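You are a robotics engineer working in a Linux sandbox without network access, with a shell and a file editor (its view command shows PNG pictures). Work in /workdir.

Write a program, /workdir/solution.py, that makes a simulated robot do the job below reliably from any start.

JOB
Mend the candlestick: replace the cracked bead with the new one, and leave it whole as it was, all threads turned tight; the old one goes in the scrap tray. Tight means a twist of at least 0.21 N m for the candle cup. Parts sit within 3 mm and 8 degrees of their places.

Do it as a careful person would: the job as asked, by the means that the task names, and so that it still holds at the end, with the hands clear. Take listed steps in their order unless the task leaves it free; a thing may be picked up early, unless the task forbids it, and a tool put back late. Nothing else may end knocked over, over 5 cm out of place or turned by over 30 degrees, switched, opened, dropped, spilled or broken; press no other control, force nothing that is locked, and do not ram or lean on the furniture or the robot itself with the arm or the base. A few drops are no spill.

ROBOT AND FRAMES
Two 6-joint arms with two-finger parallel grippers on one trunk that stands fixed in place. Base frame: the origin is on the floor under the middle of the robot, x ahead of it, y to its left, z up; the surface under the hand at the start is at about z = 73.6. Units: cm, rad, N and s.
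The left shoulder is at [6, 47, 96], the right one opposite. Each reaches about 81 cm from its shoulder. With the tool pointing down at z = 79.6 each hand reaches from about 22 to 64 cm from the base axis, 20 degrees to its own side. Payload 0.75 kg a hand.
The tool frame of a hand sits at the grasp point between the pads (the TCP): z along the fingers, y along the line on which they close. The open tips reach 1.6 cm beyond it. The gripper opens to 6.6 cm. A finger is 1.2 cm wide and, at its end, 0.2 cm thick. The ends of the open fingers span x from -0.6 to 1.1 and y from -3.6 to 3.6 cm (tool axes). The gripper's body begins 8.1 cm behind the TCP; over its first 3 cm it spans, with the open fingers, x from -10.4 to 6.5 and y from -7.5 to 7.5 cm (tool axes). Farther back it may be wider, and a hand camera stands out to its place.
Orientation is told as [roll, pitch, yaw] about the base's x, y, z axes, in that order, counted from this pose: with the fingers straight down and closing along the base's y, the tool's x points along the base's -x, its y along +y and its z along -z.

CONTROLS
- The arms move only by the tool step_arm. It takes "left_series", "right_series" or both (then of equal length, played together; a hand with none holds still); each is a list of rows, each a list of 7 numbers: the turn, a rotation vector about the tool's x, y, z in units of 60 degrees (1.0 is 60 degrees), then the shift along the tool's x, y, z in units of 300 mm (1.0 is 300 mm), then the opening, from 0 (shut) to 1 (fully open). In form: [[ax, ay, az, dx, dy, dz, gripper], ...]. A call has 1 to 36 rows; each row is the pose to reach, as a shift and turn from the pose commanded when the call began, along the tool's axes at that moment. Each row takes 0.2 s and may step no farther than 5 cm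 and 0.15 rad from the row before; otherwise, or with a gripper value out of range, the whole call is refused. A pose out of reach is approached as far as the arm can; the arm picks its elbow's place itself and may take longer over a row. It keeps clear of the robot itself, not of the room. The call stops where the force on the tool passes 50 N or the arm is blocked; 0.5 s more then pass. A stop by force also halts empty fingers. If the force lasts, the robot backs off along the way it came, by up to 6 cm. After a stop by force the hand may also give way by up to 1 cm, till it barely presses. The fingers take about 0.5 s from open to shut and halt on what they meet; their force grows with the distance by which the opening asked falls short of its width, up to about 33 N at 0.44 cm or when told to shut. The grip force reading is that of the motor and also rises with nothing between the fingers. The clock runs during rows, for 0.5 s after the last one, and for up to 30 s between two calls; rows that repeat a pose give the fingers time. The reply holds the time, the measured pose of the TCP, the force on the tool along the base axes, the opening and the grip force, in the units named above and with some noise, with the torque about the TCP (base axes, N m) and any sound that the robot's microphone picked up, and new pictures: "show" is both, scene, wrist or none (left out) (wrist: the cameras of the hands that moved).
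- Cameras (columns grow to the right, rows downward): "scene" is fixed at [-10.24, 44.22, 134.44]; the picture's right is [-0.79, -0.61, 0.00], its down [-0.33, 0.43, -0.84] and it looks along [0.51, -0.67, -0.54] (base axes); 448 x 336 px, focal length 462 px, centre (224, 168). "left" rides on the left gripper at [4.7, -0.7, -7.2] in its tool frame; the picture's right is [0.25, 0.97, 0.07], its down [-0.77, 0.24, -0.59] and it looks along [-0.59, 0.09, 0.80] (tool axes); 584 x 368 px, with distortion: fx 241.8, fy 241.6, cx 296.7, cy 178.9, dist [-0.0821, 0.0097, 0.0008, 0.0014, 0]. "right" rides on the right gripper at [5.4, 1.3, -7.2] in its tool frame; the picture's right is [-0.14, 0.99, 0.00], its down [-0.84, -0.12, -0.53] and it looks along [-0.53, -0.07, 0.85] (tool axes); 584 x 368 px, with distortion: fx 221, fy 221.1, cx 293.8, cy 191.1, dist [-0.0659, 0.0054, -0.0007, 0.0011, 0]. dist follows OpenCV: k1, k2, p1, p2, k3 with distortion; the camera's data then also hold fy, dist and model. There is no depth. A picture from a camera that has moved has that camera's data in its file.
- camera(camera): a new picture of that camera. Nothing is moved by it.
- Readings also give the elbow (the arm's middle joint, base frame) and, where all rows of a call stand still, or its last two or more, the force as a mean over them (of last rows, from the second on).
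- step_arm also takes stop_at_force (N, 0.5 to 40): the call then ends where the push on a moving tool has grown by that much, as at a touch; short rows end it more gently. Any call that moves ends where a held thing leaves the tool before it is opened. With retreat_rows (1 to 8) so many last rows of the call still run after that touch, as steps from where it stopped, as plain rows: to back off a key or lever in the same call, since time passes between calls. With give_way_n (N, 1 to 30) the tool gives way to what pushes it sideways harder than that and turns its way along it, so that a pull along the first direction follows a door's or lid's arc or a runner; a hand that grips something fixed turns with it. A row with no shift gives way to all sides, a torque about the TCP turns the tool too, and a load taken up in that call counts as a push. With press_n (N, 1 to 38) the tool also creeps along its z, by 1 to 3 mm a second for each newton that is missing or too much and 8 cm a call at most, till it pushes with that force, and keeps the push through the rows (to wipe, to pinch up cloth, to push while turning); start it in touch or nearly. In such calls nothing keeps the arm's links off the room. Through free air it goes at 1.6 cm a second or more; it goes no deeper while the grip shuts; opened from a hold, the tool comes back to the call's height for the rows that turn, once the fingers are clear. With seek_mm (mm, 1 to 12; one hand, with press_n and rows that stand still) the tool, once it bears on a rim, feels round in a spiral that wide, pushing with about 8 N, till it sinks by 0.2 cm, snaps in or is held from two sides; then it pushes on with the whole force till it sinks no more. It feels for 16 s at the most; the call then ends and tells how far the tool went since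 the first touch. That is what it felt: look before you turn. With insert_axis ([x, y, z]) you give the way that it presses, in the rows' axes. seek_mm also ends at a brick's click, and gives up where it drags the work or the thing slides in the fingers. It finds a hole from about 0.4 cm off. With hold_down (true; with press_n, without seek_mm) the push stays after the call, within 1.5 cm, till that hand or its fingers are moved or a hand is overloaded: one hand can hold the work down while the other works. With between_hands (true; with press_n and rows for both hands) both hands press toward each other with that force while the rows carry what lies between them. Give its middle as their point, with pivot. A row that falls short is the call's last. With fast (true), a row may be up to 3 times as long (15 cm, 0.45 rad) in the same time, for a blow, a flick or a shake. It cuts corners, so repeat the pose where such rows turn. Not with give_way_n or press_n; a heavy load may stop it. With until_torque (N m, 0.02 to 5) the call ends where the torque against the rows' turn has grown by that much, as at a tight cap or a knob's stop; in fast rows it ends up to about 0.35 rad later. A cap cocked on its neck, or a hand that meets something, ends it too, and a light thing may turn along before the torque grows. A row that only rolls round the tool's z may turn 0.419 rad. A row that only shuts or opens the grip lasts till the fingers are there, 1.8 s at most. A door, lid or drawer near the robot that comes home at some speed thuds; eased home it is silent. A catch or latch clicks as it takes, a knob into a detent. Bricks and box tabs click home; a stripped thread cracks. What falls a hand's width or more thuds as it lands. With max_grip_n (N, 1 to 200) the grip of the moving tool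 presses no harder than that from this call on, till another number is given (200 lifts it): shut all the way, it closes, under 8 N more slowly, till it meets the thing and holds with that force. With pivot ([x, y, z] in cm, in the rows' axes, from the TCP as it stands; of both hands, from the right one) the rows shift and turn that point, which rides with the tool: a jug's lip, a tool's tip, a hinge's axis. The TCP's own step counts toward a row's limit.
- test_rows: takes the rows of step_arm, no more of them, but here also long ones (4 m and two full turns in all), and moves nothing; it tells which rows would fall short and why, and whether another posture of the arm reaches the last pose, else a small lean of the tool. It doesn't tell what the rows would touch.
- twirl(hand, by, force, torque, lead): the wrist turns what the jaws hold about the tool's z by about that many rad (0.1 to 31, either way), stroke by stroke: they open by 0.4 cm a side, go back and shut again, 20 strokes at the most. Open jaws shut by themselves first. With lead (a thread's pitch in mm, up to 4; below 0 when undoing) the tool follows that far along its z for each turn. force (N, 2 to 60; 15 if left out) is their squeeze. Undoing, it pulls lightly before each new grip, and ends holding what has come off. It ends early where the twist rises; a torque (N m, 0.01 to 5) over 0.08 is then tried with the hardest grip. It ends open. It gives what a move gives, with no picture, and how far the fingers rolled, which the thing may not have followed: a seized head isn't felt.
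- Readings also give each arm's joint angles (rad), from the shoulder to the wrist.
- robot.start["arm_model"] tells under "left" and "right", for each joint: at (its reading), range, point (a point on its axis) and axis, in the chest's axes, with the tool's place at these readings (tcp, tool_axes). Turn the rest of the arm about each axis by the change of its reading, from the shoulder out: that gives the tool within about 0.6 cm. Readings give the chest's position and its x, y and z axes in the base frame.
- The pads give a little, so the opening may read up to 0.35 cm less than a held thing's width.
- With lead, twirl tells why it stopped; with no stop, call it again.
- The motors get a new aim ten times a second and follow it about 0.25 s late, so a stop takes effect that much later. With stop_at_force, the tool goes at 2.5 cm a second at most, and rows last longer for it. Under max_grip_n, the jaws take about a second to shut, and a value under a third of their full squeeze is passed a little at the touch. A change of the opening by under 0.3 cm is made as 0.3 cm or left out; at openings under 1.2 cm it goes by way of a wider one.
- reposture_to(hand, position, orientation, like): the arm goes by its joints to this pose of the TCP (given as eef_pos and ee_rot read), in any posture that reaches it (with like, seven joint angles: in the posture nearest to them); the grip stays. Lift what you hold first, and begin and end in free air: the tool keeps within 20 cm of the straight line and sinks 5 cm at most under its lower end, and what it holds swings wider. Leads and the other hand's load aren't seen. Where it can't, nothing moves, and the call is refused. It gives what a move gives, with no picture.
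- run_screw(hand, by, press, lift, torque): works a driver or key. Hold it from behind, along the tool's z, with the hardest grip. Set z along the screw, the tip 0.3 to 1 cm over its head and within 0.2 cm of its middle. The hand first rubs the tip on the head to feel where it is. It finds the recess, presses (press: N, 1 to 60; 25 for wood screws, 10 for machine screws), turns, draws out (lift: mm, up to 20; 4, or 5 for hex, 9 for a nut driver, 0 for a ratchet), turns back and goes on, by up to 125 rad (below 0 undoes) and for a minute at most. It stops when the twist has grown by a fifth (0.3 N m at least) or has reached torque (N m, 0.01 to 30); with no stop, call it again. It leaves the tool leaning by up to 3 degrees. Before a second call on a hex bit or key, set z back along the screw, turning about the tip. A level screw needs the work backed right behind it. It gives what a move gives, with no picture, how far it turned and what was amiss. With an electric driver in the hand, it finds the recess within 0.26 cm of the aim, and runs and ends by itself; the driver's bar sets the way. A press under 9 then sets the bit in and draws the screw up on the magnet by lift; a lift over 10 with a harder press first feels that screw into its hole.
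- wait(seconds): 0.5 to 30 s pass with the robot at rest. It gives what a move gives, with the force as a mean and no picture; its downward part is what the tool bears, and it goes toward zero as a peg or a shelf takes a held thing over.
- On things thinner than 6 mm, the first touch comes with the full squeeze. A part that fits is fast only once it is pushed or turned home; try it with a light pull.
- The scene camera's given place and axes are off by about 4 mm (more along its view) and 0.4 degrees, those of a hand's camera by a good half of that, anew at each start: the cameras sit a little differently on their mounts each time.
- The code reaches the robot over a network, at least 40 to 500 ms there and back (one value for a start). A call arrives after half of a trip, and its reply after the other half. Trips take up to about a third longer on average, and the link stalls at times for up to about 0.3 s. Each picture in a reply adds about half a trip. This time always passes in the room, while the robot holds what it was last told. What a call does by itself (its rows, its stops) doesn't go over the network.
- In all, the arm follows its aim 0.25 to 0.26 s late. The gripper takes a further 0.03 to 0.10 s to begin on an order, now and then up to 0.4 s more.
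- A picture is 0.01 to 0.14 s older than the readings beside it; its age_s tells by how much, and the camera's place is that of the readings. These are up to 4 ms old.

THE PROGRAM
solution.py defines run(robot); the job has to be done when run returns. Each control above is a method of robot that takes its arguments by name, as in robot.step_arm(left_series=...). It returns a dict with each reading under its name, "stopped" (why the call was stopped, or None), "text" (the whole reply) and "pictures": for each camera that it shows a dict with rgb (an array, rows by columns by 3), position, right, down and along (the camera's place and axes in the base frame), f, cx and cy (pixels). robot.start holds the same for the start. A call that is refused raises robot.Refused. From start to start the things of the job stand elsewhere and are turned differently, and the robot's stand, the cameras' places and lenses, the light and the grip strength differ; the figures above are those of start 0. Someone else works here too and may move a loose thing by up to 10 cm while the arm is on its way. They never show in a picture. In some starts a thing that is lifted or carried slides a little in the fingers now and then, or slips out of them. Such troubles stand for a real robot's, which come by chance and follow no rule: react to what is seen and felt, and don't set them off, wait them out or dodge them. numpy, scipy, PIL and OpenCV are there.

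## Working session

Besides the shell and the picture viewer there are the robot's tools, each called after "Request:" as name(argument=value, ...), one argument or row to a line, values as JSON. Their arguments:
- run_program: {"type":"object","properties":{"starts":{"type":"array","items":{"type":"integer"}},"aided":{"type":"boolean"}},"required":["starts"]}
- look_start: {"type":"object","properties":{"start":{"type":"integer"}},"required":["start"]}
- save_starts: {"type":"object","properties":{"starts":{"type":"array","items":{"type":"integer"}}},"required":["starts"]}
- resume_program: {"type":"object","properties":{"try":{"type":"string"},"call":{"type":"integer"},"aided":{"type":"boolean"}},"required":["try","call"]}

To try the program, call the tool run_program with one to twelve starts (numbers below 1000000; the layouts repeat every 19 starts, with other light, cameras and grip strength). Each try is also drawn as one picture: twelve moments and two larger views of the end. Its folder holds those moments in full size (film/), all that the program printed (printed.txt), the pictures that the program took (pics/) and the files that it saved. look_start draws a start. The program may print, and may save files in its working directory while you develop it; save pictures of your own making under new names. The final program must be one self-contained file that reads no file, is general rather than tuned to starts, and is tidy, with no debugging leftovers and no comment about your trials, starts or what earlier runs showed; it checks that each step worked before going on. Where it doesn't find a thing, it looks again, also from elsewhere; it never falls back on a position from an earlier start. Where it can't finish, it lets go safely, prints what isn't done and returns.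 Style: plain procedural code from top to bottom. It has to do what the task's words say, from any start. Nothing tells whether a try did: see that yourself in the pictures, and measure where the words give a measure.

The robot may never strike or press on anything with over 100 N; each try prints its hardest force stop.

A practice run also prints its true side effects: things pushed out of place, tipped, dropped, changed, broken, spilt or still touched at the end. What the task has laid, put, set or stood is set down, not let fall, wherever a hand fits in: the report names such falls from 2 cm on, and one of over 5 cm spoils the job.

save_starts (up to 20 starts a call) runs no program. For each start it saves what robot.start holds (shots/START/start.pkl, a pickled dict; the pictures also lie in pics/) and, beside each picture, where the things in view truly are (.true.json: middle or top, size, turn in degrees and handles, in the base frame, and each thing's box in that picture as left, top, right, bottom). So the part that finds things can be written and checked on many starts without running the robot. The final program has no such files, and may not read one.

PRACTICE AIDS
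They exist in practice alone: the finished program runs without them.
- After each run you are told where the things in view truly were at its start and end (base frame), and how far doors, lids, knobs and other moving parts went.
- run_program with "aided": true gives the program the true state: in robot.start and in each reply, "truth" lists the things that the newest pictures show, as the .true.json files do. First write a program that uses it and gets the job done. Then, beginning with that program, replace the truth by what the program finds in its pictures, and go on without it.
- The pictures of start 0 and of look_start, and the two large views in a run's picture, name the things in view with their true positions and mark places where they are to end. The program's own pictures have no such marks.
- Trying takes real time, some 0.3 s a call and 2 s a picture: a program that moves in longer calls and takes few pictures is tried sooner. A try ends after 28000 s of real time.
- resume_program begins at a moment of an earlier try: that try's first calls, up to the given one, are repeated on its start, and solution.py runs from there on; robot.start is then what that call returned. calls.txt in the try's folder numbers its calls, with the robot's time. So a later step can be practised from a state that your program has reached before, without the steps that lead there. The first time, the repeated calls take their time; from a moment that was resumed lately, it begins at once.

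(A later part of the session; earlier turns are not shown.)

View /workdir/tmp/z.png

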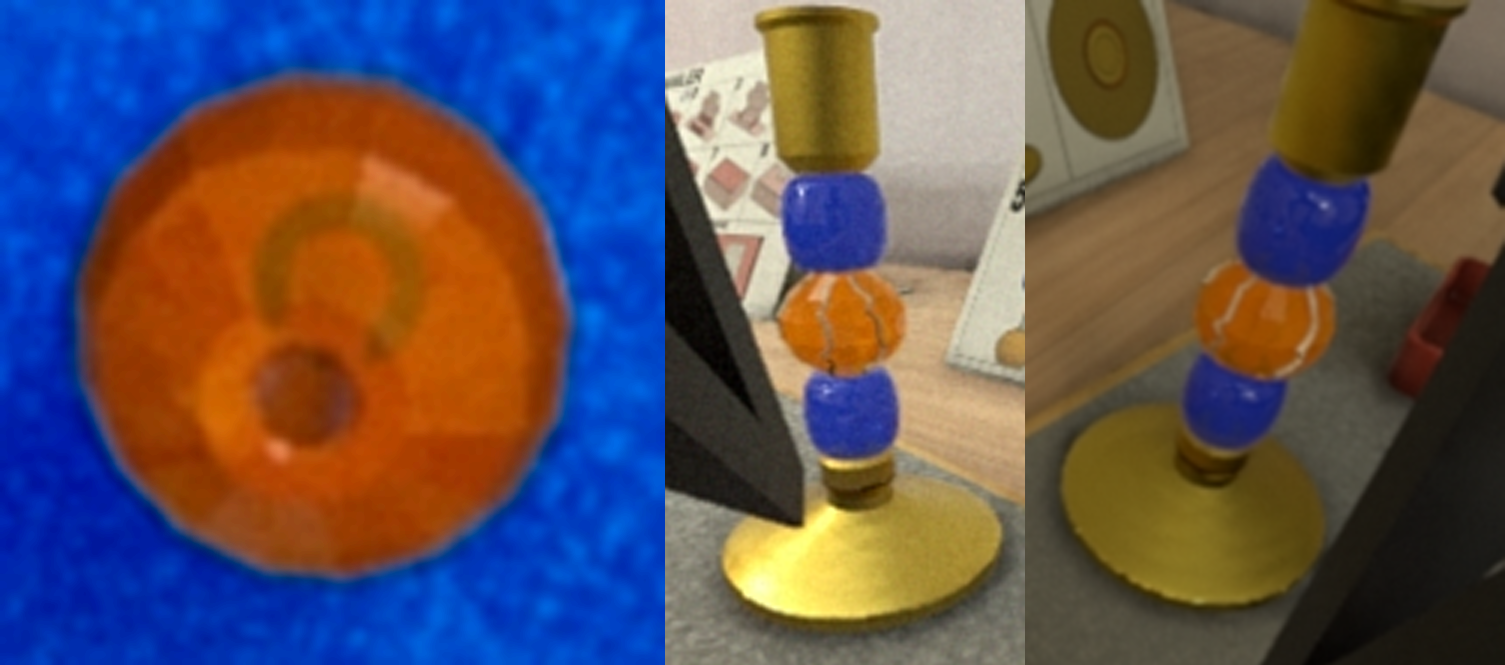

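```bash
cd /workdir; cat > kin.py <<'E'
import numpy as np
from scipy.spatial.transform import Rotation as Rot
R0=np.diag([-1.,1,-1])
J=[0,1,3,4,5,6]
def rv(w): return Rot.from_rotvec(w).as_matrix()
def lg(R): return Rot.from_matrix(R).as_rotvec()
def pose(r,h): return np.array(r[h+'_eef_pos']), Rot.from_euler('xyz',r[h+'_ee_rot']).as_matrix()@R0
def E(r,p,y): return Rot.from_euler('xyz',[r,p,y],degrees=True).as_matrix()@R0
def model(start,h):
    m=start['arm_model'][h]
    ax=np.array(m['axis'])[J]; ax/=np.linalg.norm(ax,axis=1)[:,None]
    u,_,v=np.linalg.svd(np.array(m['tool_axes']).T)
    o=np.array([0,0,96.])
    return dict(at=np.array(m['at'])[J],pt=np.array(m['point'])[J]+o,ax=ax,tcp=np.array(m['tcp'])+o,R=u@v,rng=np.array(m['range'])[J])
def fk(m,q,jac=False):
    R=np.eye(3);t=np.zeros(3);A=[];P=[]
    for i in range(6):
        A.append(R@m['ax'][i]);P.append(R@m['pt'][i]+t)
        Ri=rv(m['ax'][i]*(q[i]-m['at'][i]))
        t=t+R@(m['pt'][i]-Ri@m['pt'][i]);R=R@Ri
    p=R@m['tcp']+t
    if jac:
        A=np.array(A);return p,R@m['R'],np.vstack([np.cross(A,p-np.array(P)).T,A.T])
    return p,R@m['R']
def ik(m,p,R,q):
    q=np.array(q,float)
    for _ in range(50):
        a,B,Jm=fk(m,q,True)
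        e=np.r_[p-a,lg(R@B.T)*20];Jm[3:]*=20
        if np.abs(e).max()<1e-5:break
        d=np.linalg.solve(Jm.T@Jm+0.01*np.eye(6),Jm.T@e)
        q+=d*min(1,0.3/np.abs(d).max());q=np.clip(q,*m['rng'].T)
    return q
def qr(r,h): return np.array(r[h+'_joint angles'])[J]
E
cat > tmp/a.py <<'E'
import pickle,sys; sys.path.insert(0,'.')
from kin import *
np.set_printoptions(precision=1,suppress=True,linewidth=200)
L=pickle.load(open('runs/002_start0/log.pkl','rb'))
M={h:model(L[0],h) for h in('left','right')}
last=None
for i,r in enumerate(L[1:],1):
    h=r['hand'];q=qr(r,h);p,R=pose(r,h);a,B=fk(M[h],q)
    qm=ik(M[h],p,R,q);qc=ik(M[h],*r['cmd'],q)
    print(i,h[0],'fk',(p-a)*10,'qm',qm*1000,'err',(qm-qc)*1000,'dc',np.round((qc-last)*1000).astype(int) if last is not None else '')
    last=qc
E
python3 tmp/a.py | tr -s ' '
```

```text
1 l fk [0.1 0.2 0. ] qm [ 640.7 54.2 1722.6 1.6 1377.4 123.6] err [-8.1 20. -8.5 1.5 0.5 -0.8] dc 
2 r fk [ 0.2 -0.1 0. ] qm [ 927. 663.2 722.5 14.7 2014.4 70.4] err [ -1.6 2.7 -11.6 -1.5 5.2 10.2] dc [ 280 626 -997 16 632 -64]
3 r fk [-0.1 0.1 -0.4] qm [ 942.7 796.7 516.9 -1.3 1838. 72.6] err [ 1.6 3.4 -19.1 -1.4 24.8 4.9] dc [ 12 133 -198 -16 -196 8]
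4 r fk [ 0.1 -0.3 -0.2] qm [ 941.7 806.6 701.5 -0.2 1671.5 71.9] err [ 0.6 59.4 -55. -0.3 32.7 4.2] dc [ 0 -46 220 0 -174 0]
5 r fk [-0.2 0. -0.2] qm [ 941.8 781.3 741.8 -0.7 1647.9 933.9] err [ 0.9 34.4 -15.1 -1.4 9.5 -6.4] dc [ 0 0 0 1 0 873]
6 r fk [-0.2 0.2 -0.6] qm [ 942.3 782.9 742.2 -1.1 1647.6 1799.6] err [ 1.4 36.4 -15.4 -1.9 10.3 -13.3] dc [ 0 0 1 0 -1 873]
7 r fk [-0.1 0.1 -0.2] qm [ 942. 781.9 740.8 -4.4 1649.9 -796.8] err [ 0.8 34.9 -16. -3.9 11.5 8.1] dc [ 0 0 -1 -1 1 -2618]
8 r fk [-0.1 -0.2 0. ] qm [ 942.1 779.6 751.3 -5.5 1638.4 -1671.9] err [ 0.9 33.1 -6.4 -4.8 1. 5.7] dc [ 0 0 1 0 -1 -873]
9 r fk [-0.1 -0.2 -0.2] qm [ 942.1 774.5 734.5 -5.7 1652.9 59.9] err [ 1. 27.4 -22. -5.9 14. -7.8] dc [ 0 1 -1 1 1 1745]
10 r fk [ 0.1 -0.1 0. ] qm [ 942.1 773.4 732.9 -5.7 1653.6 66.9] err [ 2.5 22.6 -16.9 -5.8 11.8 0.7] dc [-1 4 -7 0 3 -1]
11 r fk [0.1 0. 0. ] qm [ 942.2 773.9 731.9 -5.7 1654.1 67. ] err [ 4.1 19.4 -11.1 -5.8 9.2 2.2] dc [-1 4 -7 0 3 -1]
12 r fk [-0.1 -0.5 0.1] qm [ 942. 774.9 723.8 -5.9 1658.3 66.7] err [ 5.3 16.6 -12.5 -6.1 10.3 3.4] dc [-1 4 -7 0 3 -1]
13 r fk [-0.1 -0.5 0.1] qm [ 942. 774.9 723.8 -5.9 1658.3 66.7] err [ 6.8 12.9 -5.5 -6.1 7.1 4.9] dc [-1 4 -7 0 3 -1]
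14 r fk [-0. 0.1 -0.5] qm [ 939. 773. 713.7 -4.6 1661. 64.9] err [ 6.7 3.3 -1.4 -4.7 3.4 6. ] dc [ -3 8 -14 0 6 -3]
15 r fk [-0.1 0.4 0.6] qm [ 935.9 774.6 700.5 -6. 1665.8 61.6] err [ 6.6 -3.1 -0. -6.1 1.5 5.7] dc [ -3 8 -15 0 7 -3]
16 r fk [-0.1 -0.4 -0.7] qm [ 929.1 791.7 667.7 -6. 1681.3 54.7] err [ 5.5 -2.6 -1.9 -6.1 2.8 4.5] dc [ -6 17 -31 0 14 -6]
17 r fk [ 0.1 -0.6 -0.1] qm [ 928.5 798.2 654.7 -5.9 1689.9 54.1] err [ 2.1 12.4 -30.6 -6. 18.6 1. ] dc [ 3 -8 16 0 -7 3]
18 r fk [ 0.2 -0.4 0.1] qm [ 928. 798.2 676.9 -4.3 1677.6 54.8] err [ -1.3 20.5 -23.6 -4.5 13.3 -1.1] dc [ 3 -8 15 0 -7 3]
19 r fk [-0.1 -0.1 -0.3] qm [ 930.4 801. 687.2 -5.8 1673.7 56. ] err [ -1.9 31.3 -27.9 -5.9 16.1 -2.8] dc [ 3 -8 15 0 -7 3]
20 r fk [ 0.3 -0.6 0.1] qm [ 932.9 800.7 708.9 -5.1 1663.2 58.7] err [ -2.3 38.7 -20.4 -5.2 12.1 -3.1] dc [ 3 -8 14 0 -6 3]
21 r fk [-0.1 0. 0.9] qm [ 937.1 796.5 722.8 -4.8 1656.5 63. ] err [ -1. 42. -20.2 -4.9 11.6 -1.8] dc [ 3 -8 14 0 -6 3]
22 r fk [-0.2 0.4 -0.2] qm [ 939.5 791.9 730.7 -4.7 1653.3 65.4] err [ -1.5 44.7 -25.7 -4.8 14.4 -2.3] dc [ 3 -7 13 0 -6 3]
23 r fk [-0.3 -0.1 0.3] qm [ 944.1 776.6 757.7 -4.5 1641.6 70.1] err [ -2.9 43.5 -24.5 -4.6 14.4 -3.6] dc [ 6 -14 26 0 -12 6]
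24 r fk [-0.6 0. 0.1] qm [ 950.4 759.1 790.1 -6.3 1626.9 76.3] err [ -2.6 39.5 -16.6 -6.4 10.6 -3.3] dc [ 6 -13 24 0 -11 6]
25 r fk [ 0.2 -0. 0.1] qm [ 944. 757.7 757.7 -5.9 1641.6 69.9] err [ 2.9 10.5 1.2 -6. 2.7 2.2] dc [-12 28 -50 0 23 -12]
26 r fk [-0.4 0.4 0.8] qm [ 943. 755.2 735.8 -4.9 1651.8 69.9] err [ 0.8 3. -11.5 -5. 8.9 1.1] dc [ 1 5 -9 0 4 1]
27 r fk [-0.2 0.6 0.1] qm [ 942.9 760.1 727.6 -4.9 1655.2 69.8] err [ -0.3 2.8 -10.5 -5. 8. -0.1] dc [ 1 5 -9 0 4 1]
28 r fk [-0.3 0.4 -0.1] qm [ 942.9 760.7 726.8 -5. 1653.4 69.8] err [-1.4 -1.8 -1.8 -5.1 1.9 -1.1] dc [ 1 5 -9 0 4 1]
29 r fk [-0.5 0.1 -0.5] qm [ 942.9 765. 717.4 -5. 1658.4 69.7] err [-2.5 -2.6 -1.5 -5.2 2.5 -2.3] dc [ 1 5 -10 0 4 1]
30 r fk [-0.4 0.5 0.4] qm [ 945.2 778.3 691. -5. 1671.6 72. ] err [-2.3 -0.2 -8.1 -5.2 6.6 -2.2] dc [ 2 11 -20 0 9 2]
31 r fk [ 0.2 -0.2 -0.6] qm [ 947.5 790.9 667. -5. 1683. 74.2] err [ -2.1 1.3 -11.5 -5.2 8.5 -2. ] dc [ 2 11 -21 0 10 2]
32 r fk [0.1 0.4 0.3] qm [ 951.2 817.6 617.5 -5.1 1705.8 77.8] err [ -2.6 4.2 -16.6 -5.2 10.8 -2.6] dc [ 4 24 -44 0 21 4]
33 r fk [-0.1 0.1 0.6] qm [ 951.6 823.1 626.6 -6. 1705.2 77. ] err [ -0.1 21.9 -30.1 -6.1 20.7 -1.3] dc [ -2 -12 23 0 -11 -2]
34 r fk [-0.1 -0.2 -0.2] qm [ 951.4 827. 662. -6.2 1688.1 76.9] err [ 1.8 37.4 -16.4 -6.3 13.6 0.7] dc [ -2 -12 22 0 -10 -2]
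35 r fk [-0.3 -0.2 0.1] qm [ 949.6 826.7 663.6 -6.3 1686.8 75.1] err [ 2.1 48.2 -35.5 -6.4 21.8 1. ] dc [ -2 -11 21 0 -10 -2]
36 r fk [ 0.2 -0.2 0.3] qm [ 949. 807.7 699.8 -6.3 1669.6 74.6] err [ 3.7 40. -19.1 -6.4 13.7 2.6] dc [ -2 -11 20 0 -9 -2]
37 r fk [ 0.7 -0.4 0.1] qm [ 947. 798.4 716. -6.4 1662.7 72.6] err [ 3.8 41.2 -22.1 -6.5 15.5 2.8] dc [ -2 -10 19 0 -9 -2]
38 r fk [-0.1 0.2 -0. ] qm [ 944.2 792.7 726.9 -4.4 1658.3 70.1] err [ 3.1 45.5 -29.6 -4.5 19.5 2.4] dc [ -2 -10 18 0 -8 -2]
39 r fk [ 0.3 -0. 0.1] qm [ 940.4 779. 751.8 -4.7 1645. 66.3] err [ 3.6 51.1 -39.8 -4.8 22.1 2.9] dc [ -4 -19 35 0 -16 -4]
40 r fk [ 0.2 -0.3 -0.4] qm [ 936.3 758.4 791.4 -4.8 1626. 62.3] err [ 3.9 48.8 -33.2 -4.9 17.8 3.3] dc [ -4 -18 33 0 -15 -4]
41 r fk [ 0.2 -0.1 0.2] qm [ 938.6 755.6 739.9 -4.8 1649.4 65.5] err [ -2.5 8.4 -16.6 -4.9 10.6 -2.2] dc [ 9 38 -68 0 31 9]
42 r fk [0.4 0.1 0.4] qm [ 938.4 756.5 734.5 -4.8 1653.9 65.3] err [ -2.7 8.8 -17.9 -4.9 11.3 -2.4] dc [ 0 0 -4 0 4 0]
43 r fk [-0.1 -0.1 -0. ] qm [ 939.1 759.3 720.5 -4.9 1663. 65.9] err [ -2. 11.3 -27.7 -5. 16.7 -1.8] dc [ 0 0 -4 0 4 0]
44 r fk [-0.1 0. -0. ] qm [ 939.1 758.4 722.2 -4.9 1662.2 65.9] err [ -2. 9.9 -21.8 -5. 12.2 -1.8] dc [ 0 0 -4 0 4 0]
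45 r fk [-0. -0.4 -0.7] qm [ 938.6 756.8 719.9 -4.9 1666.2 65.4] err [ -2.5 7.7 -19.8 -5. 12.4 -2.3] dc [ 0 1 -4 0 4 0]
46 r fk [-0. -0.2 -0.5] qm [ 938.8 758. 711.9 -4.9 1672.9 65.6] err [ -2.3 7.9 -19.1 -5. 11.6 -2.1] dc [ 0 1 -9 0 8 0]
47 r fk [-0.1 -0.2 -0.1] qm [ 938.9 755.2 708.6 -5. 1677. 64.7] err [ -2.1 3.9 -13.5 -5.2 7.9 -3. ] dc [ 0 1 -9 0 8 0]
48 r fk [-0.2 -0.2 -0.9] qm [ 939. 757.2 698.7 -4.7 1689.9 64.7] err [-2.1 3. -4.9 -4.8 5.2 -3. ] dc [ 0 3 -18 0 16 0]
49 r fk [-0.1 -0. 0.1] qm [ 939. 758.4 695.8 -4.8 1690.7 64.7] err [ -2.1 5.7 -17.2 -4.9 13.8 -3. ] dc [ 0 -1 9 0 -8 0]
50 r fk [-0. -0. 0.3] qm [ 939. 758.7 697.6 -5. 1684.5 64.7] err [ -2.1 7.3 -24.5 -5.2 15.5 -3. ] dc [ 0 -1 9 0 -8 0]
51 r fk [-0.2 0.4 -0.2] qm [ 939.6 760.3 714.4 -4.8 1670.1 65.5] err [ -1.4 10.1 -16.6 -4.9 8.8 -2.2] dc [ 0 -1 9 0 -8 0]
52 r fk [ 0.4 -0.5 0.3] qm [ 939.6 758.9 735.7 -4.4 1656.2 65.5] err [-1.5 9.9 -4.1 -4.5 2.5 -2.2] dc [ 0 -1 9 0 -8 0]
53 r fk [ 0.4 -0.3 0.5] qm [ 939.8 759.8 735.5 -4.4 1655.6 65.8] err [ -1.2 11.7 -12.7 -4.5 9.3 -1.9] dc [ 0 -1 8 0 -8 0]
54 r fk [ 0.5 -0.5 -0.4] qm [ 940.1 762.5 750.5 -5.9 1643.9 67. ] err [-0.9 15.3 -6. -6. 5.1 -0.7] dc [ 0 -1 8 0 -7 0]
55 r fk [ 0.6 -0.5 0.4] qm [ 939.9 762.8 763.1 -5.8 1633. 66.8] err [-1.2 17. -9.4 -5.9 8.8 -0.9] dc [ 0 -1 16 0 -15 0]
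56 r fk [ 0.4 -0.4 0.2] qm [ 940.3 761.1 772.8 -6.1 1621. 66.3] err [ -0.8 16.4 -15. -6.2 11. -1.4] dc [ 0 -1 15 0 -14 0]
57 r fk [ 0.2 -0.6 -0.7] qm [ 940.3 760.8 766.8 -5.5 1636.3 66.2] err [-0.8 13.6 10.3 -5.6 -2.5 -1.5] dc [ 0 3 -31 0 29 0]
58 r fk [ 0.4 -0.5 -0.3] qm [ 940. 759.8 760.2 -5.6 1641.9 65.9] err [-1.1 12.6 3.7 -5.7 3.1 -1.8] dc [0 0 0 0 0 0]
59 r fk [ 0.3 -0.7 -0.5] qm [ 940. 759.9 759.8 -5.6 1642.2 65.9] err [-1.1 12.7 3.3 -5.7 3.4 -1.8] dc [0 0 0 0 0 0]
60 r fk [ 0.3 -0.2 0.3] qm [ 921.6 311.6 1516.6 -6.1 1333.7 49.4] err [ 4.7 33. -19.3 -6.2 5.6 5.8] dc [ -24 -469 779 0 -311 -24]
61 r fk [-0.3 -0.1 -0.2] qm [ 918.4 387.1 1703.8 -5.3 1037.8 45.4] err [ 1.4 -16.9 2.7 -5.3 0.4 1.8] dc [ 0 125 165 0 -291 0]
62 r fk [ 0.6 -0.1 -0.1] qm [ 926.4 217. 2138.9 -113.9 290.3 155.5] err [ -3.9 21.4 -10.8 -7.9 14.6 4.2] dc [ 13 -208 449 -106 -762 108]
63 r fk [-0.3 0.2 -0.4] qm [ 924.7 211.9 2244.4 -679.4 59.2 721. ] err [ -21.7 -131.9 -209.5 2363.3 -644.7 -2333.4] dc [ 16 148 304 -2937 428 2903]
64 l fk [-0.3 0.1 0.2] qm [ 906.2 317.9 1400.6 0.2 1420.8 -133.5] err [ -1.8 -12.8 11.2 0.4 -1.4 6.3] dc [ -38 -13 -1065 3043 718 -3194]
65 l fk [-0.1 -0.2 -0.1] qm [ 906.4 451.4 1591.5 0.3 1081.3 -134.4] err [ -1.6 -8.4 -15. 0.5 5.3 5.3] dc [ 0 129 217 0 -346 0]
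66 l fk [-0.1 -0.3 0.3] qm [ 920.5 488.6 1584.6 -1.5 1070. 568.4] err [ -1. -10. 7.2 -1.9 3.9 -3. ] dc [ 13 39 -29 1 -10 711]
67 l fk [ 0.1 -0.4 0.6] qm [ 922.5 555.5 1597.4 -2.1 972.2 922.8] err [ 1.1 -13.1 -11. -2.8 7.4 2.6] dc [ 0 70 31 0 -101 349]
```

```bash
cd /workdir; cat kin.py > solution.py; cat >> solution.py <<'E'
import pickle
np.set_printoptions(precision=2,suppress=True,linewidth=200)
def run(robot):
    LOG=[robot.start]
    M={h:model(robot.start,h) for h in('left','right')}
    cq={h:M[h]['at'].copy() for h in M}
    def goq(h,q,g=1,show='wrist',hold=3,**k):
        m=M[h];q0=cq[h];p0,Ra=fk(m,q0)
        for n in range(1,34):
            P=[fk(m,q0+(q-q0)*(0.5-0.5*np.cos(np.pi*i/n))) for i in range(n+1)]
            if all(np.linalg.norm(a[0]-b[0])<3.5 and np.linalg.norm(lg(a[1].T@b[1]))<0.148 for a,b in zip(P,P[1:])):break
        rows=[[float(x) for x in(*(lg(Ra.T@R)/np.radians(60)),*(Ra.T@(p-p0)/30),g)] for p,R in P[1:]+[P[-1]]*hold]
        if show:k['show']=show
        r=robot.step_arm(**{h+'_series':rows},**k)
        cq[h]=q.copy();r['hand']=h;r['cq']=q.copy();LOG.append(r)
        if r['stopped']:print(len(LOG),r['stopped'])
        return r
    T={t['name']:t for t in robot.start['truth']}
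    c=np.array(T['candlestick foot']['centre']);z0=T['candlestick foot']['foot_top_z'][0]
    rng=np.random.default_rng(1)
    park=np.array([0.55,0.05,1.55,0,1.5,0.0])
    for h in M: goq(h,park,show=None)
    for h in M:
        m=M[h];sh=m['pt'][1];az=np.degrees(np.arctan2(c[1]-sh[1],c[0]-sh[0]))
        u=np.array([np.cos(np.radians(az)),np.sin(np.radians(az)),0]);v=np.array([-u[1],u[0],0])
        def to(a,b,z,tilt,yaw,roll=0,**k):
            p=np.array([c[0],c[1],z0+z])+a*u+b*v
            R=E(roll,-tilt,az)@rv([0,0,np.radians(yaw)])
            q=ik(m,p,R,[0.8,0.4,1.3,0,1.4,0])
            if np.linalg.norm(fk(m,q)[0]-p)>0.1 or q[2]<0.3: return
            goq(h,q,**k)
        to(-12,0,27,0,0)
        for i in range(10): to(rng.uniform(-12,-2),rng.uniform(-10,10),rng.uniform(23,28),rng.uniform(-10,15),rng.uniform(-50,50),rng.uniform(-8,8))
        for i in range(10): to(rng.uniform(-1,1),rng.uniform(-1,1),rng.uniform(22,23),rng.uniform(-3,15),rng.uniform(-80,80),rng.uniform(-3,3))
        for y in(-120,-60,0,60,120,0): to(-3,0,23,5,y)
        to(-16,0,24,0,0)
        for i in range(14): to(rng.uniform(-20,-15),rng.uniform(-10,10),rng.uniform(9,16),rng.uniform(-5,35),rng.uniform(-30,30),rng.uniform(-8,8))
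        to(-16,0,24,0,0)
        goq(h,park,show='both')
    pickle.dump(LOG,open('log.pkl','wb'))
E
```

```text
(no output)
```

Request:
run_program(
  starts=[0,11,5],
  aided=true,
)

```text
start 0: the program ran to its end; ended at 243 s after 81 calls; force stops 0; side effects: none; picture: runs/003_start0/film.png
truly, at the start (base frame, cm): candlestick foot middle [38.2, -2.8, 81.2], turned -94.0 degrees; brass spacer middle [38.2, -2.8, 77.9], turned -94.0 degrees; large blue bead middle [38.2, -2.8, 79.7], turned -94.0 degrees; new bead middle [33.7, 9.5, 76.0], turned -90.0 degrees; large blue bead middle [38.2, -2.8, 85.6], turned -94.0 degrees; candle cup middle [38.2, -2.8, 88.9], turned -94.0 degrees; cracked bead middle [38.2, -2.8, 82.6], turned -94.0 degrees; scrap tray top [33.2, -20.6, 74.9], turned 98.0 degrees; scrap tray middle [33.2, -20.6, 75.8], turned 98.0 degrees; label middle [32.6, 27.7, 78.7], turned -85.0 degrees; label feeder middle [38.7, 28.2, 78.6], turned -85.0 degrees; repair board middle [33.0, -4.7, 74.0], turned -93.0 degrees; candlestick leaflet middle [67.0, -7.4, 86.9], turned -91.0 degrees; mailer right lid wing middle [29.4, 40.8, 73.7], turned to 0.0 degrees (shut 90.0, open 0.0); mailer tuck flap middle [41.6, 41.0, 73.7], turned to -0.0 degrees (shut 90.0, open 0.0)
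truly, at the end (base frame, cm): candlestick foot middle [38.2, -2.8, 81.2], turned -94.0 degrees; brass spacer middle [38.2, -2.8, 77.9], turned -94.0 degrees; large blue bead middle [38.2, -2.8, 79.7], turned -94.0 degrees; new bead middle [39.8, 13.7, 76.0], turned -90.0 degrees; large blue bead middle [38.2, -2.8, 85.6], turned -94.0 degrees; candle cup middle [38.2, -2.8, 88.9], turned -94.0 degrees; cracked bead middle [38.2, -2.8, 82.6], turned -94.0 degrees; scrap tray top [33.2, -20.6, 74.9], turned 98.0 degrees; label middle [32.6, 27.7, 78.7], turned -85.0 degrees; label feeder middle [38.7, 28.2, 78.6], turned -85.0 degrees; scrap tray middle [33.2, -20.6, 75.8], turned 98.0 degrees; mailer tuck flap middle [41.6, 41.0, 73.7], turned to -0.0 degrees (shut 90.0, open 0.0); mailer right lid wing middle [29.4, 40.8, 73.7], turned to 0.0 degrees (shut 90.0, open 0.0); mailer lid middle [37.1, 46.8, 73.7], turned to -0.0 degrees (shut 90.0, open 0.0); repair board middle [33.0, -4.7, 74.0], turned -93.0 degrees; mailer right back ear middle [24.0, 46.7, 73.7], turned to 0.0 degrees (shut 90.0, open 0.0)
truly, parts that move: mailer right lid wing turns from 90 (shut) to 0 (open) degrees: 0 at the start, 0 to 0 on the way, 0 at the end; mailer tuck flap turns from 90 (shut) to 0 (open) degrees: -0 at the start, -0 to -0 on the way, -0 at the end; mailer lid turns from 90 (shut) to 0 (open) degrees: -0 at the start, -0 to -0 on the way, -0 at the end; mailer right back ear turns from 90 (shut) to 0 (open) degrees: 0 at the start, 0 to 0 on the way, 0 at the end; mailer left lid wing turns from 90 (shut) to 0 (open) degrees: 0 at the start, 0 to 0 on the way, 0 at the end

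start 11: the program ran to its end; ended at 209 s after 65 calls; force stops 0; side effects: none; picture: runs/003_start11/film.png
truly, at the start (base frame, cm): candlestick foot middle [41.0, -11.0, 81.2], turned -72.0 degrees; brass spacer middle [41.0, -11.0, 77.9], turned -72.0 degrees; large blue bead middle [41.0, -11.0, 79.7], turned -72.0 degrees; new bead middle [38.0, -0.3, 76.0], turned -86.0 degrees; large blue bead middle [41.0, -11.0, 85.5], turned -72.0 degrees; candle cup middle [41.0, -11.0, 88.8], turned -72.0 degrees; cracked bead middle [41.0, -11.0, 82.6], turned -72.0 degrees; scrap tray top [39.7, -23.6, 74.9], turned -161.0 degrees; label middle [40.1, 18.4, 78.7], turned -88.0 degrees; label feeder middle [46.3, 18.6, 78.6], turned -88.0 degrees; scrap tray middle [39.7, -23.6, 75.7], turned -161.0 degrees; repair board middle [39.6, -13.3, 74.1], turned -82.0 degrees; mailer right lid wing middle [40.1, 30.5, 73.8], turned to 0.0 degrees (shut 90.0, open 0.0); mailer right back ear middle [32.8, 33.9, 73.8], turned to 0.0 degrees (shut 90.0, open 0.0); mailer right inner wall middle [22.9, 32.2, 73.8], turned to -0.0 degrees (shut 90.0, open 0.0); mailer right wall top middle [24.4, 34.7, 73.8], turned to -0.0 degrees (shut 90.0, open 0.0)
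truly, at the end (base frame, cm): candlestick foot middle [41.0, -11.0, 81.2], turned -72.0 degrees; brass spacer middle [41.0, -11.0, 77.9], turned -72.0 degrees; large blue bead middle [41.0, -11.0, 79.7], turned -72.0 degrees; new bead middle [38.0, -0.3, 76.0], turned -86.0 degrees; large blue bead middle [41.0, -11.0, 85.5], turned -72.0 degrees; candle cup middle [41.0, -11.0, 88.8], turned -72.0 degrees; cracked bead middle [41.0, -11.0, 82.6], turned -72.0 degrees; scrap tray top [39.7, -23.6, 74.9], turned -161.0 degrees; label middle [40.1, 18.4, 78.7], turned -88.0 degrees; label feeder middle [46.3, 18.6, 78.6], turned -88.0 degrees; scrap tray middle [39.7, -23.6, 75.7], turned -161.0 degrees; mailer right lid wing middle [40.1, 30.5, 73.8], turned to 0.0 degrees (shut 90.0, open 0.0); mailer right back ear middle [32.8, 33.9, 73.8], turned to 0.0 degrees (shut 90.0, open 0.0); mailer lid middle [45.0, 38.9, 73.8], turned to -0.0 degrees (shut 90.0, open 0.0); mailer tuck flap middle [51.3, 35.2, 73.8], turned to -0.0 degrees (shut 90.0, open 0.0); repair board middle [39.6, -13.3, 74.1], turned -82.0 degrees
truly, parts that move: mailer right lid wing turns from 90 (shut) to 0 (open) degrees: 0 at the start, 0 to 0 on the way, 0 at the end; mailer right back ear turns from 90 (shut) to 0 (open) degrees: 0 at the start, 0 to 0 on the way, 0 at the end; mailer right inner wall turns from 90 (shut) to 0 (open) degrees: -0 at the start, -0 to -0 on the way, -0 at the end; mailer right wall top turns from 90 (shut) to 0 (open) degrees: -0 at the start, -0 to -0 on the way, -0 at the end; mailer lid turns from 90 (shut) to 0 (open) degrees: -0 at the start, -0 to -0 on the way, -0 at the end; mailer tuck flap turns from 90 (shut) to 0 (open) degrees: -0 at the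 start, -0 to -0 on the way, -0 at the end; mailer back wall turns from 90 (shut) to 0 (open) degrees: -0 at the start, -0 to -0 on the way, -0 at the end

start 5: the program ran to its end; ended at 198 s after 69 calls; force stops 0; side effects: none; picture: runs/003_start5/film.png
truly, at the start (base frame, cm): candlestick foot middle [39.5, -8.2, 80.8], turned -66.0 degrees; brass spacer middle [39.5, -8.2, 77.6], turned -66.0 degrees; large blue bead middle [39.5, -8.2, 79.4], turned -66.0 degrees; new bead middle [33.1, 4.0, 75.9], turned -80.0 degrees; large blue bead middle [39.5, -8.2, 84.9], turned -66.0 degrees; candle cup middle [39.5, -8.2, 88.1], turned -66.0 degrees; cracked bead middle [39.5, -8.2, 82.2], turned -66.0 degrees; scrap tray top [36.9, -28.8, 74.8], turned -11.0 degrees; label middle [34.5, 22.8, 78.6], turned -86.0 degrees; repair board middle [33.1, -11.0, 74.0], turned -88.0 degrees; label feeder middle [40.7, 23.2, 78.5], turned -86.0 degrees; scrap tray middle [36.9, -28.8, 75.7], turned -11.0 degrees; candlestick leaflet middle [67.2, -14.4, 86.8], turned -89.0 degrees; mailer right inner wall middle [36.4, 38.8, 73.7], turned to -0.0 degrees (shut 90.0, open 0.0)
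truly, at the end (base frame, cm): candlestick foot middle [39.5, -8.2, 80.8], turned -66.0 degrees; brass spacer middle [39.5, -8.2, 77.6], turned -66.0 degrees; large blue bead middle [39.5, -8.2, 79.4], turned -66.0 degrees; new bead middle [33.1, 4.0, 75.9], turned -80.0 degrees; large blue bead middle [39.5, -8.2, 84.9], turned -66.0 degrees; candle cup middle [39.5, -8.2, 88.1], turned -66.0 degrees; cracked bead middle [39.5, -8.2, 82.2], turned -66.0 degrees; scrap tray top [36.9, -28.8, 74.8], turned -11.0 degrees; label middle [34.5, 22.8, 78.6], turned -86.0 degrees; label feeder middle [40.7, 23.2, 78.5], turned -86.0 degrees; scrap tray middle [36.9, -28.8, 75.7], turned -11.0 degrees; mailer right inner wall middle [36.4, 38.8, 73.7], turned to -0.0 degrees (shut 90.0, open 0.0); mailer right wall top middle [35.2, 41.3, 73.7], turned to -0.0 degrees (shut 90.0, open 0.0); repair board middle [33.1, -11.0, 74.0], turned -88.0 degrees; mailer right outer wall middle [33.9, 44.0, 73.7], turned to -0.0 degrees (shut 90.0, open 0.0); mailer right back ear middle [40.4, 48.0, 73.7], turned to 0.0 degrees (shut 90.0, open 0.0)
truly, parts that move: mailer right inner wall turns from 90 (shut) to 0 (open) degrees: -0 at the start, -0 to -0 on the way, -0 at the end; mailer right wall top turns from 90 (shut) to 0 (open) degrees: -0 at the start, -0 to -0 on the way, -0 at the end; mailer right outer wall turns from 90 (shut) to 0 (open) degrees: -0 at the start, -0 to -0 on the way, -0 at the end; mailer right front ear turns from 90 (shut) to 0 (open) degrees: -0 at the start, -0 to -0 on the way, -0 at the end; mailer right back ear turns from 90 (shut) to 0 (open) degrees: 0 at the start, 0 to 0 on the way, 0 at the end
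```

```bash
cd /workdir; cat > ba.py <<'E'
import pickle,sys,cv2,time
from kin import *
import scipy.sparse as sp, scipy.sparse.linalg as spl
np.set_printoptions(precision=2,suppress=True,linewidth=200)
def KD(p): return np.array([[p['f'],0,p['cx']],[0,p.get('fy',p['f']),p['cy']],[0,0,1.]]),np.array(p.get('dist',np.zeros(5)),float)
def camR(p):
    u,_,v=np.linalg.svd(np.array([p['right'],p['down'],p['along']]).T);return u@v
def undist(p,uv):
    K,D=KD(p);return cv2.undistortPointsIter(np.array(uv,float).reshape(-1,1,2),K,D,None,None,(3,30,1e-6)).reshape(-1,2)
def skew(v):
    S=np.zeros(v.shape[:-1]+(3,3));S[...,0,1]=-v[...,2];S[...,0,2]=v[...,1];S[...,1,0]=v[...,2];S[...,1,2]=-v[...,0];S[...,2,0]=-v[...,1];S[...,2,1]=v[...,0];return S
if __name__=='__main__':
    run=sys.argv[1]
    L=pickle.load(open(run+'/log.pkl','rb'))
    V=[(i,r['hand'],r['pictures'][r['hand']]) for i,r in enumerate(L) if i and r.get('pictures')]
    sift=cv2.SIFT_create(1500,3,0.012,12,1.4,enable_precise_upscale=True)
    F=[]
    for i,h,p in V:
        g=cv2.cvtColor(p['rgb'].astype(np.uint8),cv2.COLOR_RGB2GRAY)
        mx=np.max([cv2.GaussianBlur(q['rgb'].max(2).astype(np.uint8),(0,0),1) for _,hh,q in V if hh==h],axis=0) if not F or h!=hl else mx
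        hl=h
        mask=cv2.erode((mx>125).astype(np.uint8),np.ones((11,11)))
        k,d=sift.detectAndCompute(g,mask)
        d=np.sqrt(d/d.sum(1,keepdims=True))
        uv=np.array([a.pt for a in k]);F.append((uv,undist(p,uv),d))
    par={}
    def find(a):
        while par.setdefault(a,a)!=a: par[a]=par[par[a]];a=par[a]
        return a
    for a in range(len(V)):
        for b in range(a):
            S=F[a][2]@F[b][2].T;j=S.argmax(1);s=np.partition(S,-2,axis=1)[:,-2:]
            ok=(np.sqrt(2-2*s[:,1].clip(0,1))<0.75*np.sqrt(2-2*s[:,0].clip(0,1)))&(S.argmax(0)[j]==np.arange(len(j)))
            i=np.nonzero(ok)[0];j=j[i]
            if len(i)<20:continue
            Em,inl=cv2.findEssentialMat(F[a][1][i],F[b][1][j],np.eye(3),cv2.RANSAC,0.999,0.8/220)
            if inl is None or inl.sum()<18:continue
            for x,y in zip(i[inl.ravel()>0],j[inl.ravel()>0]): par[find((a,x))]=find((b,y))
    tr={}
    for k in list(par): tr.setdefault(find(k),[]).append(k)
    tr=[t for t in tr.values() if len(t)>=4 and len(set(a for a,_ in t))==len(t)]
    C=np.array([p['position'] for _,_,p in V]);R=np.array([camR(p) for _,_,p in V]);C0=C.copy();Rr=R.copy()
    ci=np.array([a for t in tr for a,_ in t]);pi=np.array([k for k,t in enumerate(tr) for _ in t]);ob=np.array([F[a][1][x] for t in tr for a,x in t])
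    ray=np.einsum('nij,nj->ni',R[ci],np.c_[ob,np.ones(len(ob))]);d=np.clip((74-C[ci,2])/np.minimum(ray[:,2],-.05),5,50)
    P=C[ci]+ray*d[:,None];X=np.array([np.median(P[pi==k],axis=0) for k in range(len(tr))])
    nc=len(V);npt=len(tr);print(nc,npt,len(ob))
    for it,sc in enumerate([30,20,10,10,5,5,3,3,2,2,1,1,1,.6,.6,.6,.6,.6,.6,.6]):
        Y=np.einsum('nji,nj->ni',R[ci],X[pi]-C[ci]);bad=Y[:,2]<2;Y[bad,2]=2
        e=(Y[:,:2]/Y[:,2:]-ob)*220;w=1/np.sqrt(1+(e**2).sum(1)/sc**2)*(~bad)
        D=np.zeros((len(e),2,3));D[:,0,0]=D[:,1,1]=1/Y[:,2];D[:,:,2]=-Y[:,:2]/Y[:,2:]**2;D*=220*w[:,None,None]
        JX=D@R[ci].transpose(0,2,1);Jc=np.concatenate([-JX,JX@skew(X[pi]-C[ci])],2)
        rows=np.arange(2*len(e)).reshape(-1,2,1)
        A=sp.csr_matrix((np.concatenate([Jc,JX],2).ravel(),(np.broadcast_to(rows,(len(e),2,9)).ravel(),np.broadcast_to(np.c_[ci[:,None]*6+np.arange(6),nc*6+pi[:,None]*3+np.arange(3)][:,None],(len(e),2,9)).ravel())),shape=(2*len(e),nc*6+npt*3))
        pw=np.r_[np.tile([.1,.1,.1,1,1,1],nc),np.full(npt*3,0.02)]**2
        pe=np.r_[np.c_[C-C0,Rot.from_matrix(R@Rr.transpose(0,2,1)).as_rotvec()].ravel(),np.zeros(npt*3)]
        H=(A.T@A+sp.diags(pw)).tocsr();g=A.T@(e*w[:,None]).ravel()+pw*pe;n=nc*6
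        Hp=H[n:,n:].tobsr((3,3));Hp.data=np.linalg.inv(Hp.data);B=H[:n,n:];BH=B@Hp.tocsr()
        dc=np.linalg.solve((H[:n,:n]-BH@B.T).toarray(),-(g[:n]-BH@g[n:]));dp=Hp@(-g[n:]-B.T@dc)
        dc=dc.reshape(-1,6);C+=dc[:,:3];R=Rot.from_rotvec(dc[:,3:]).as_matrix()@R;X+=np.clip(dp.reshape(-1,3),-8,8)
    en=np.linalg.norm(e,axis=1);print('med',np.median(en),'inl',(en<1).mean(),'min per cam',np.sort(np.bincount(ci[en<1],minlength=nc))[:10])
    pickle.dump(dict(idx=[(i,h) for i,h,_ in V],C=C,R=R,C0=C0,R0=Rr,X=X,ci=ci,pi=pi,ob=ob,en=en),open(run+'/ba.pkl','wb'))
E
for s in 0 11 5; do time python3 ba.py runs/003_start$s; done 2>&1 | grep -v '^$\|user\|sys'
```

```text
79 1767 12897
med 0.29019970050827304 inl 0.8155384973249593 min per cam [24 24 27 33 41 46 47 57 58 67]
real	1m10.106s
63 761 5167
med 0.280381395704671 inl 0.8399458099477453 min per cam [ 0  1  1  6  8  9 12 13 17 22]
real	0m20.105s
67 1337 9882
med 0.3002818766102724 inl 0.8241246711192066 min per cam [ 0  7 35 40 40 41 46 56 57 60]
real	0m43.389s
```

```bash
cd /workdir; cat > tmp/cal.py <<'E'
import sys; sys.path.insert(0,'.')
from ba import *
from scipy.optimize import least_squares
def load(run):
    L=pickle.load(open(run+'/log.pkl','rb'));B=pickle.load(open(run+'/ba.pkl','rb'))
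    C,R,X=B['C'],B['R'],B['X']
    cnt=np.bincount(B['ci'][B['en']<1],minlength=len(C));gp=np.bincount(B['pi'][B['en']<1],minlength=len(X))>=6
    T={t['name']:t for t in L[0]['truth']};z0=T['candlestick foot']['foot_top_z'][0]
    obs=[]
    for k,(i,h) in enumerate(B['idx']):
        if cnt[k]<40: continue
        p=L[i]['pictures'][h]
        im=p['rgb'].astype(float)
    b=T['repair board'];Rb=rv([0,0,np.radians(b['yaw'])]);Y=(X-b['centre'])@Rb
    on=gp&(abs(Y[:,0])<b['size'][0]/2-3)&(abs(Y[:,1])<b['size'][1]/2-3)
    P=X[on];x=np.array([0,0,np.median(P[:,2])])
    for fs in(1,.3,.05): x=least_squares(lambda x:(P[:,:2]-[38,-5])@x[:2]+x[2]-P[:,2],x,loss='cauchy',f_scale=fs).x
    print('plane',x*[57,57,1],on.sum(),np.median(abs((P[:,:2]-[38,-5])@x[:2]+x[2]-P[:,2])),z0)
    n=np.array([-x[0],-x[1],1]);n/=np.linalg.norm(n);A=rv(np.cross(n,[0,0,1]));o=np.array([38,-5,x[2]])
    C=(C-o)@A.T+[38,-5,z0];X=(X-o)@A.T+[38,-5,z0];R=A@R
    return L,B,C,R,X,cnt,z0
if __name__=='__main__':
  for run in sys.argv[1:]:
    L,B,C,R,X,cnt,z0=load(run)
    for h in('left','right'):
        m=model(L[0],h);ks=[k for k,(i,hh) in enumerate(B['idx']) if hh==h and cnt[k]>50]
        Q=[];S=[];Mt=[]
        for k in ks:
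            r=L[B['idx'][k][0]];p,Rt=pose(r,h);q=ik(m,p,Rt,qr(r,h));Q.append(q)
            Mt.append((Rt.T@(B['C0'][k]-p),Rt.T@B['R0'][k]));S.append(np.sign(qr(r,h)-qr(L[B['idx'][k][0]-1],h)))
        ct=np.mean([a for a,b in Mt],0);Rc=Mt[0][1];print(h,len(ks),'mount',ct,np.std([a for a,b in Mt],0))
        def res(x,use):
            x=x*use;out=[]
            for k,q,s in zip(ks,Q,S):
                p,Rt=fk(m,q+x[:6]+x[16:22]*(q-np.mean(Q,0))+x[22:28]*s)
                c=p+Rt@(ct+x[6:9]*10)+x[12:15]*10;Rr=Rt@rv(x[9:12])@Rc
                out.append(np.r_[(C[k]-[38,-5,z0])*(1+x[15])+[38,-5,z0]-c,lg(R[k]@Rr.T)*20])
            return np.r_[np.ravel(out),x*0.3]
        for name,u in[('none',[15]),('off',[*range(6),12,13,15]),('+mount',range(16)),('+gain',range(22)),('+lash',[*range(16),*range(22,28)]),('all',range(28))]:
            use=np.zeros(28);use[list(u)]=1
            s=least_squares(res,np.zeros(28),args=(use,),max_nfev=8);e=s.fun[:-28].reshape(-1,6)
            print('  ',name,'rms mm',np.sqrt((e[:,:3]**2).mean(0))*10,'deg',np.sqrt((e[:,3:]**2).mean(0))/20*57.3)
            if name in('+mount','all'):print('      off',s.x[:6]*57.3,'mnt',s.x[6:9]*10,s.x[9:12]*57.3,'base',s.x[12:15]*10,'sc %.3f'%s.x[15],'\n      gain%',s.x[16:22]*100,'lash',s.x[22:]*57.3)
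E
python3 tmp/cal.py runs/003_start0 runs/003_start5 runs/003_start11
```

```text
plane [ 0.58 -0.46 75.09] 172 0.02060813898357594 74.4
left 35 mount [ 4.68 -0.71 -7.  ] [0.02 0.02 0.02]
   none rms mm [3.12 3.11 1.1 ] deg [1.44 0.51 0.4 ]
   off rms mm [0.91 0.89 0.8 ] deg [0.13 0.09 0.06]
   +mount rms mm [0.39 0.3  0.33] deg [0.1  0.1  0.05]
      off [ 1.52 -0.21  0.3  -0.88  1.37  0.96] mnt [ 0.18 -0.05 -0.49] [-0.09 -0.09 -0.91] base [1.31 0.61 0.01] sc 0.034 
      gain% [116.27  61.67 203.97 263.89  91.95  72.09] lash [42.55 41.57 35.15 43.99 69.5  15.78]
   +gain rms mm [0.39 0.31 0.33] deg [0.1  0.1  0.05]
   +lash rms mm [0.39 0.3  0.33] deg [0.1  0.1  0.05]
   all rms mm [0.39 0.3  0.32] deg [0.1  0.1  0.04]
      off [ 1.53 -0.19  0.23 -0.87  1.43  0.97] mnt [ 0.18 -0.05 -0.46] [-0.09 -0.11 -0.91] base [1.3  0.66 0.09] sc 0.037 
      gain% [ 0.15  0.36  0.35 -0.07  0.27  0.01] lash [ 0.01 -0.    0.   -0.01 -0.01  0.02]
right 37 mount [ 5.25  1.21 -7.14] [0.01 0.01 0.01]
   none rms mm [2.69 6.93 2.25] deg [1.9  2.14 2.68]
   off rms mm [1.44 1.79 0.93] deg [0.1  0.1  0.11]
   +mount rms mm [0.34 0.46 0.49] deg [0.07 0.07 0.06]
      off [-1.44 -0.28  0.22  1.18  2.71 -2.02] mnt [ 0.15  0.18 -0.15] [ 0.05 -0.07 -2.44] base [-0.17  0.4  -0.3 ] sc 0.034 
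      gain% [ 114.57 -132.46  357.27   59.18 -126.98   46.6 ] lash [129.69  65.48  72.87 -30.81  -8.71 128.8 ]
   +gain rms mm [0.32 0.43 0.49] deg [0.07 0.07 0.06]
   +lash rms mm [0.35 0.44 0.46] deg [0.07 0.07 0.06]
   all rms mm [0.33 0.42 0.46] deg [0.07 0.07 0.06]
      off [-1.46 -0.11  0.01  1.18  2.75 -2.03] mnt [ 0.16  0.17 -0.14] [ 0.06 -0.07 -2.44] base [-0.23  0.35 -0.24] sc 0.035 
      gain% [-0.08  0.07  0.25  0.28  0.21  0.01] lash [-0.    0.    0.03  0.01  0.03 -0.  ]
plane [ 0.39 -0.92 74.9 ] 19 0.05248868449159261 74.4
left 19 mount [ 4.61 -0.99 -6.84] [0.02 0.02 0.01]
   none rms mm [3.28 6.71 5.65] deg [3.64 6.19 8.96]
   off rms mm [0.71 1.03 0.69] deg [0.09 0.12 0.18]
   +mount rms mm [0.45 0.52 0.42] deg [0.07 0.08 0.08]
      off [-1.57 -0.26  0.27  6.32  0.41  3.18] mnt [ 0.34 -0.33 -0.25] [ 0.35  0.16 -2.51] base [ 0.89 -0.33  0.15] sc 0.016 
      gain% [ 18.74  25.36 969.72 844.68  92.06  -6.48] lash [ 76.79 101.02  22.42  23.39  98.61   0.81]
   +gain rms mm [0.45 0.48 0.39] deg [0.08 0.08 0.09]
   +lash rms mm [0.4  0.46 0.39] deg [0.07 0.09 0.1 ]
   all rms mm [0.41 0.44 0.39] deg [0.07 0.08 0.09]
      off [-1.55 -0.42  0.42  6.34  0.48  3.2 ] mnt [ 0.32 -0.33 -0.29] [ 0.35  0.1  -2.51] base [ 0.94 -0.38  0.03] sc 0.015 
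      gain% [-0.05 -0.17 -0.28  0.02 -0.18  0.29] lash [ 0.03  0.    0.02 -0.01  0.03 -0.04]
right 41 mount [ 5.21  1.65 -7.26] [0.01 0.02 0.02]
   none rms mm [2.32 6.42 4.54] deg [0.79 1.59 4.03]
   off rms mm [1.19 1.47 1.34] deg [0.1  0.2  0.14]
   +mount rms mm [0.4  0.43 0.39] deg [0.11 0.1  0.08]
      off [ 0.59  0.12 -0.32 -1.93 -0.29  3.14] mnt [0.19 0.38 0.06] [ 0.24 -0.1   2.19] base [ 0.18 -1.   -0.39] sc 0.019 
      gain% [345.85  95.21 903.57  47.88 143.56 164.73] lash [ 42.55  23.6  369.47  64.84  13.29 265.11]
   +gain rms mm [0.39 0.43 0.38] deg [0.11 0.1  0.07]
   +lash rms mm [0.4  0.43 0.4 ] deg [0.11 0.1  0.08]
   all rms mm [0.38 0.43 0.39] deg [0.1  0.1  0.07]
      off [ 0.59  0.08 -0.39 -1.92 -0.2   3.14] mnt [0.21 0.39 0.06] [ 0.25 -0.08  2.18] base [ 0.17 -1.03 -0.36] sc 0.021 
      gain% [ 0.26  0.49  0.32  0.02  0.17 -0.09] lash [-0.   -0.   -0.    0.   -0.   -0.02]
plane [ 1.15 -0.34 75.07] 19 0.07866245868007127 74.5
left 3 mount [ 4.52 -1.61 -6.72] [0.03 0.   0.01]
   none rms mm [1.99 2.82 3.05] deg [3.27 0.77 0.89]
   off rms mm [0.54 0.15 0.33] deg [0.08 0.03 0.07]
   +mount rms mm [0.08 0.06 0.09] deg [0.04 0.01 0.03]
      off [ 0.57  2.38 -1.75 -2.78  1.71  0.42] mnt [ 0.33  0.03 -0.4 ] [-0.34  0.02 -0.81] base [0.12 0.13 0.67] sc 0.033 
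      gain% [ 15.42 244.31  38.01 202.43 427.7  554.7 ] lash [  68.74 -253.61   39.54 -108.49  273.38   34.55]
   +gain rms mm [0.01 0.01 0.04] deg [0.01 0.01 0.  ]
   +lash rms mm [0.01 0.   0.  ] deg [0. 0. 0.]
   all rms mm [0. 0. 0.] deg [0. 0. 0.]
      off [ 0.41  1.2  -0.6  -1.19  1.49  0.42] mnt [-0.17  0.05 -0.11] [-0.59  0.24 -0.4 ] base [ 0.08 -0.12  0.03] sc 0.011 
      gain% [ 1.33  0.02  0.98  1.73  0.82 -0.83] lash [ 0.01 -0.03 -0.12 -1.19 -0.12 -0.12]
right 35 mount [ 4.47  1.6  -6.84] [0.02 0.02 0.01]
   none rms mm [5.03 4.83 1.74] deg [2.34 3.3  1.23]
   off rms mm [1.18 0.82 0.93] deg [0.18 0.15 0.16]
   +mount rms mm [0.75 0.64 0.75] deg [0.17 0.14 0.11]
      off [-1.16  0.15 -0.4   4.43  1.3  -1.43] mnt [ 0.26 -0.02 -0.32] [-0.22 -0.22 -1.15] base [ 0.59 -0.6   0.15] sc 0.035 
      gain% [ 119.16   19.53    3.69  219.83 1155.3    53.02] lash [153.7  -10.15 100.44 223.31  55.45  69.5 ]
   +gain rms mm [0.75 0.64 0.75] deg [0.17 0.14 0.1 ]
   +lash rms mm [0.74 0.65 0.72] deg [0.16 0.14 0.11]
   all rms mm [0.74 0.65 0.72] deg [0.16 0.13 0.1 ]
      off [-1.14  0.04 -0.29  4.43  1.29 -1.41] mnt [ 0.26 -0.   -0.36] [-0.22 -0.21 -1.15] base [ 0.64 -0.59  0.11] sc 0.036 
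      gain% [ 0.14  0.12 -0.02 -0.04 -0.08  0.09] lash [ 0.01 -0.01 -0.05  0.02 -0.03 -0.01]
```

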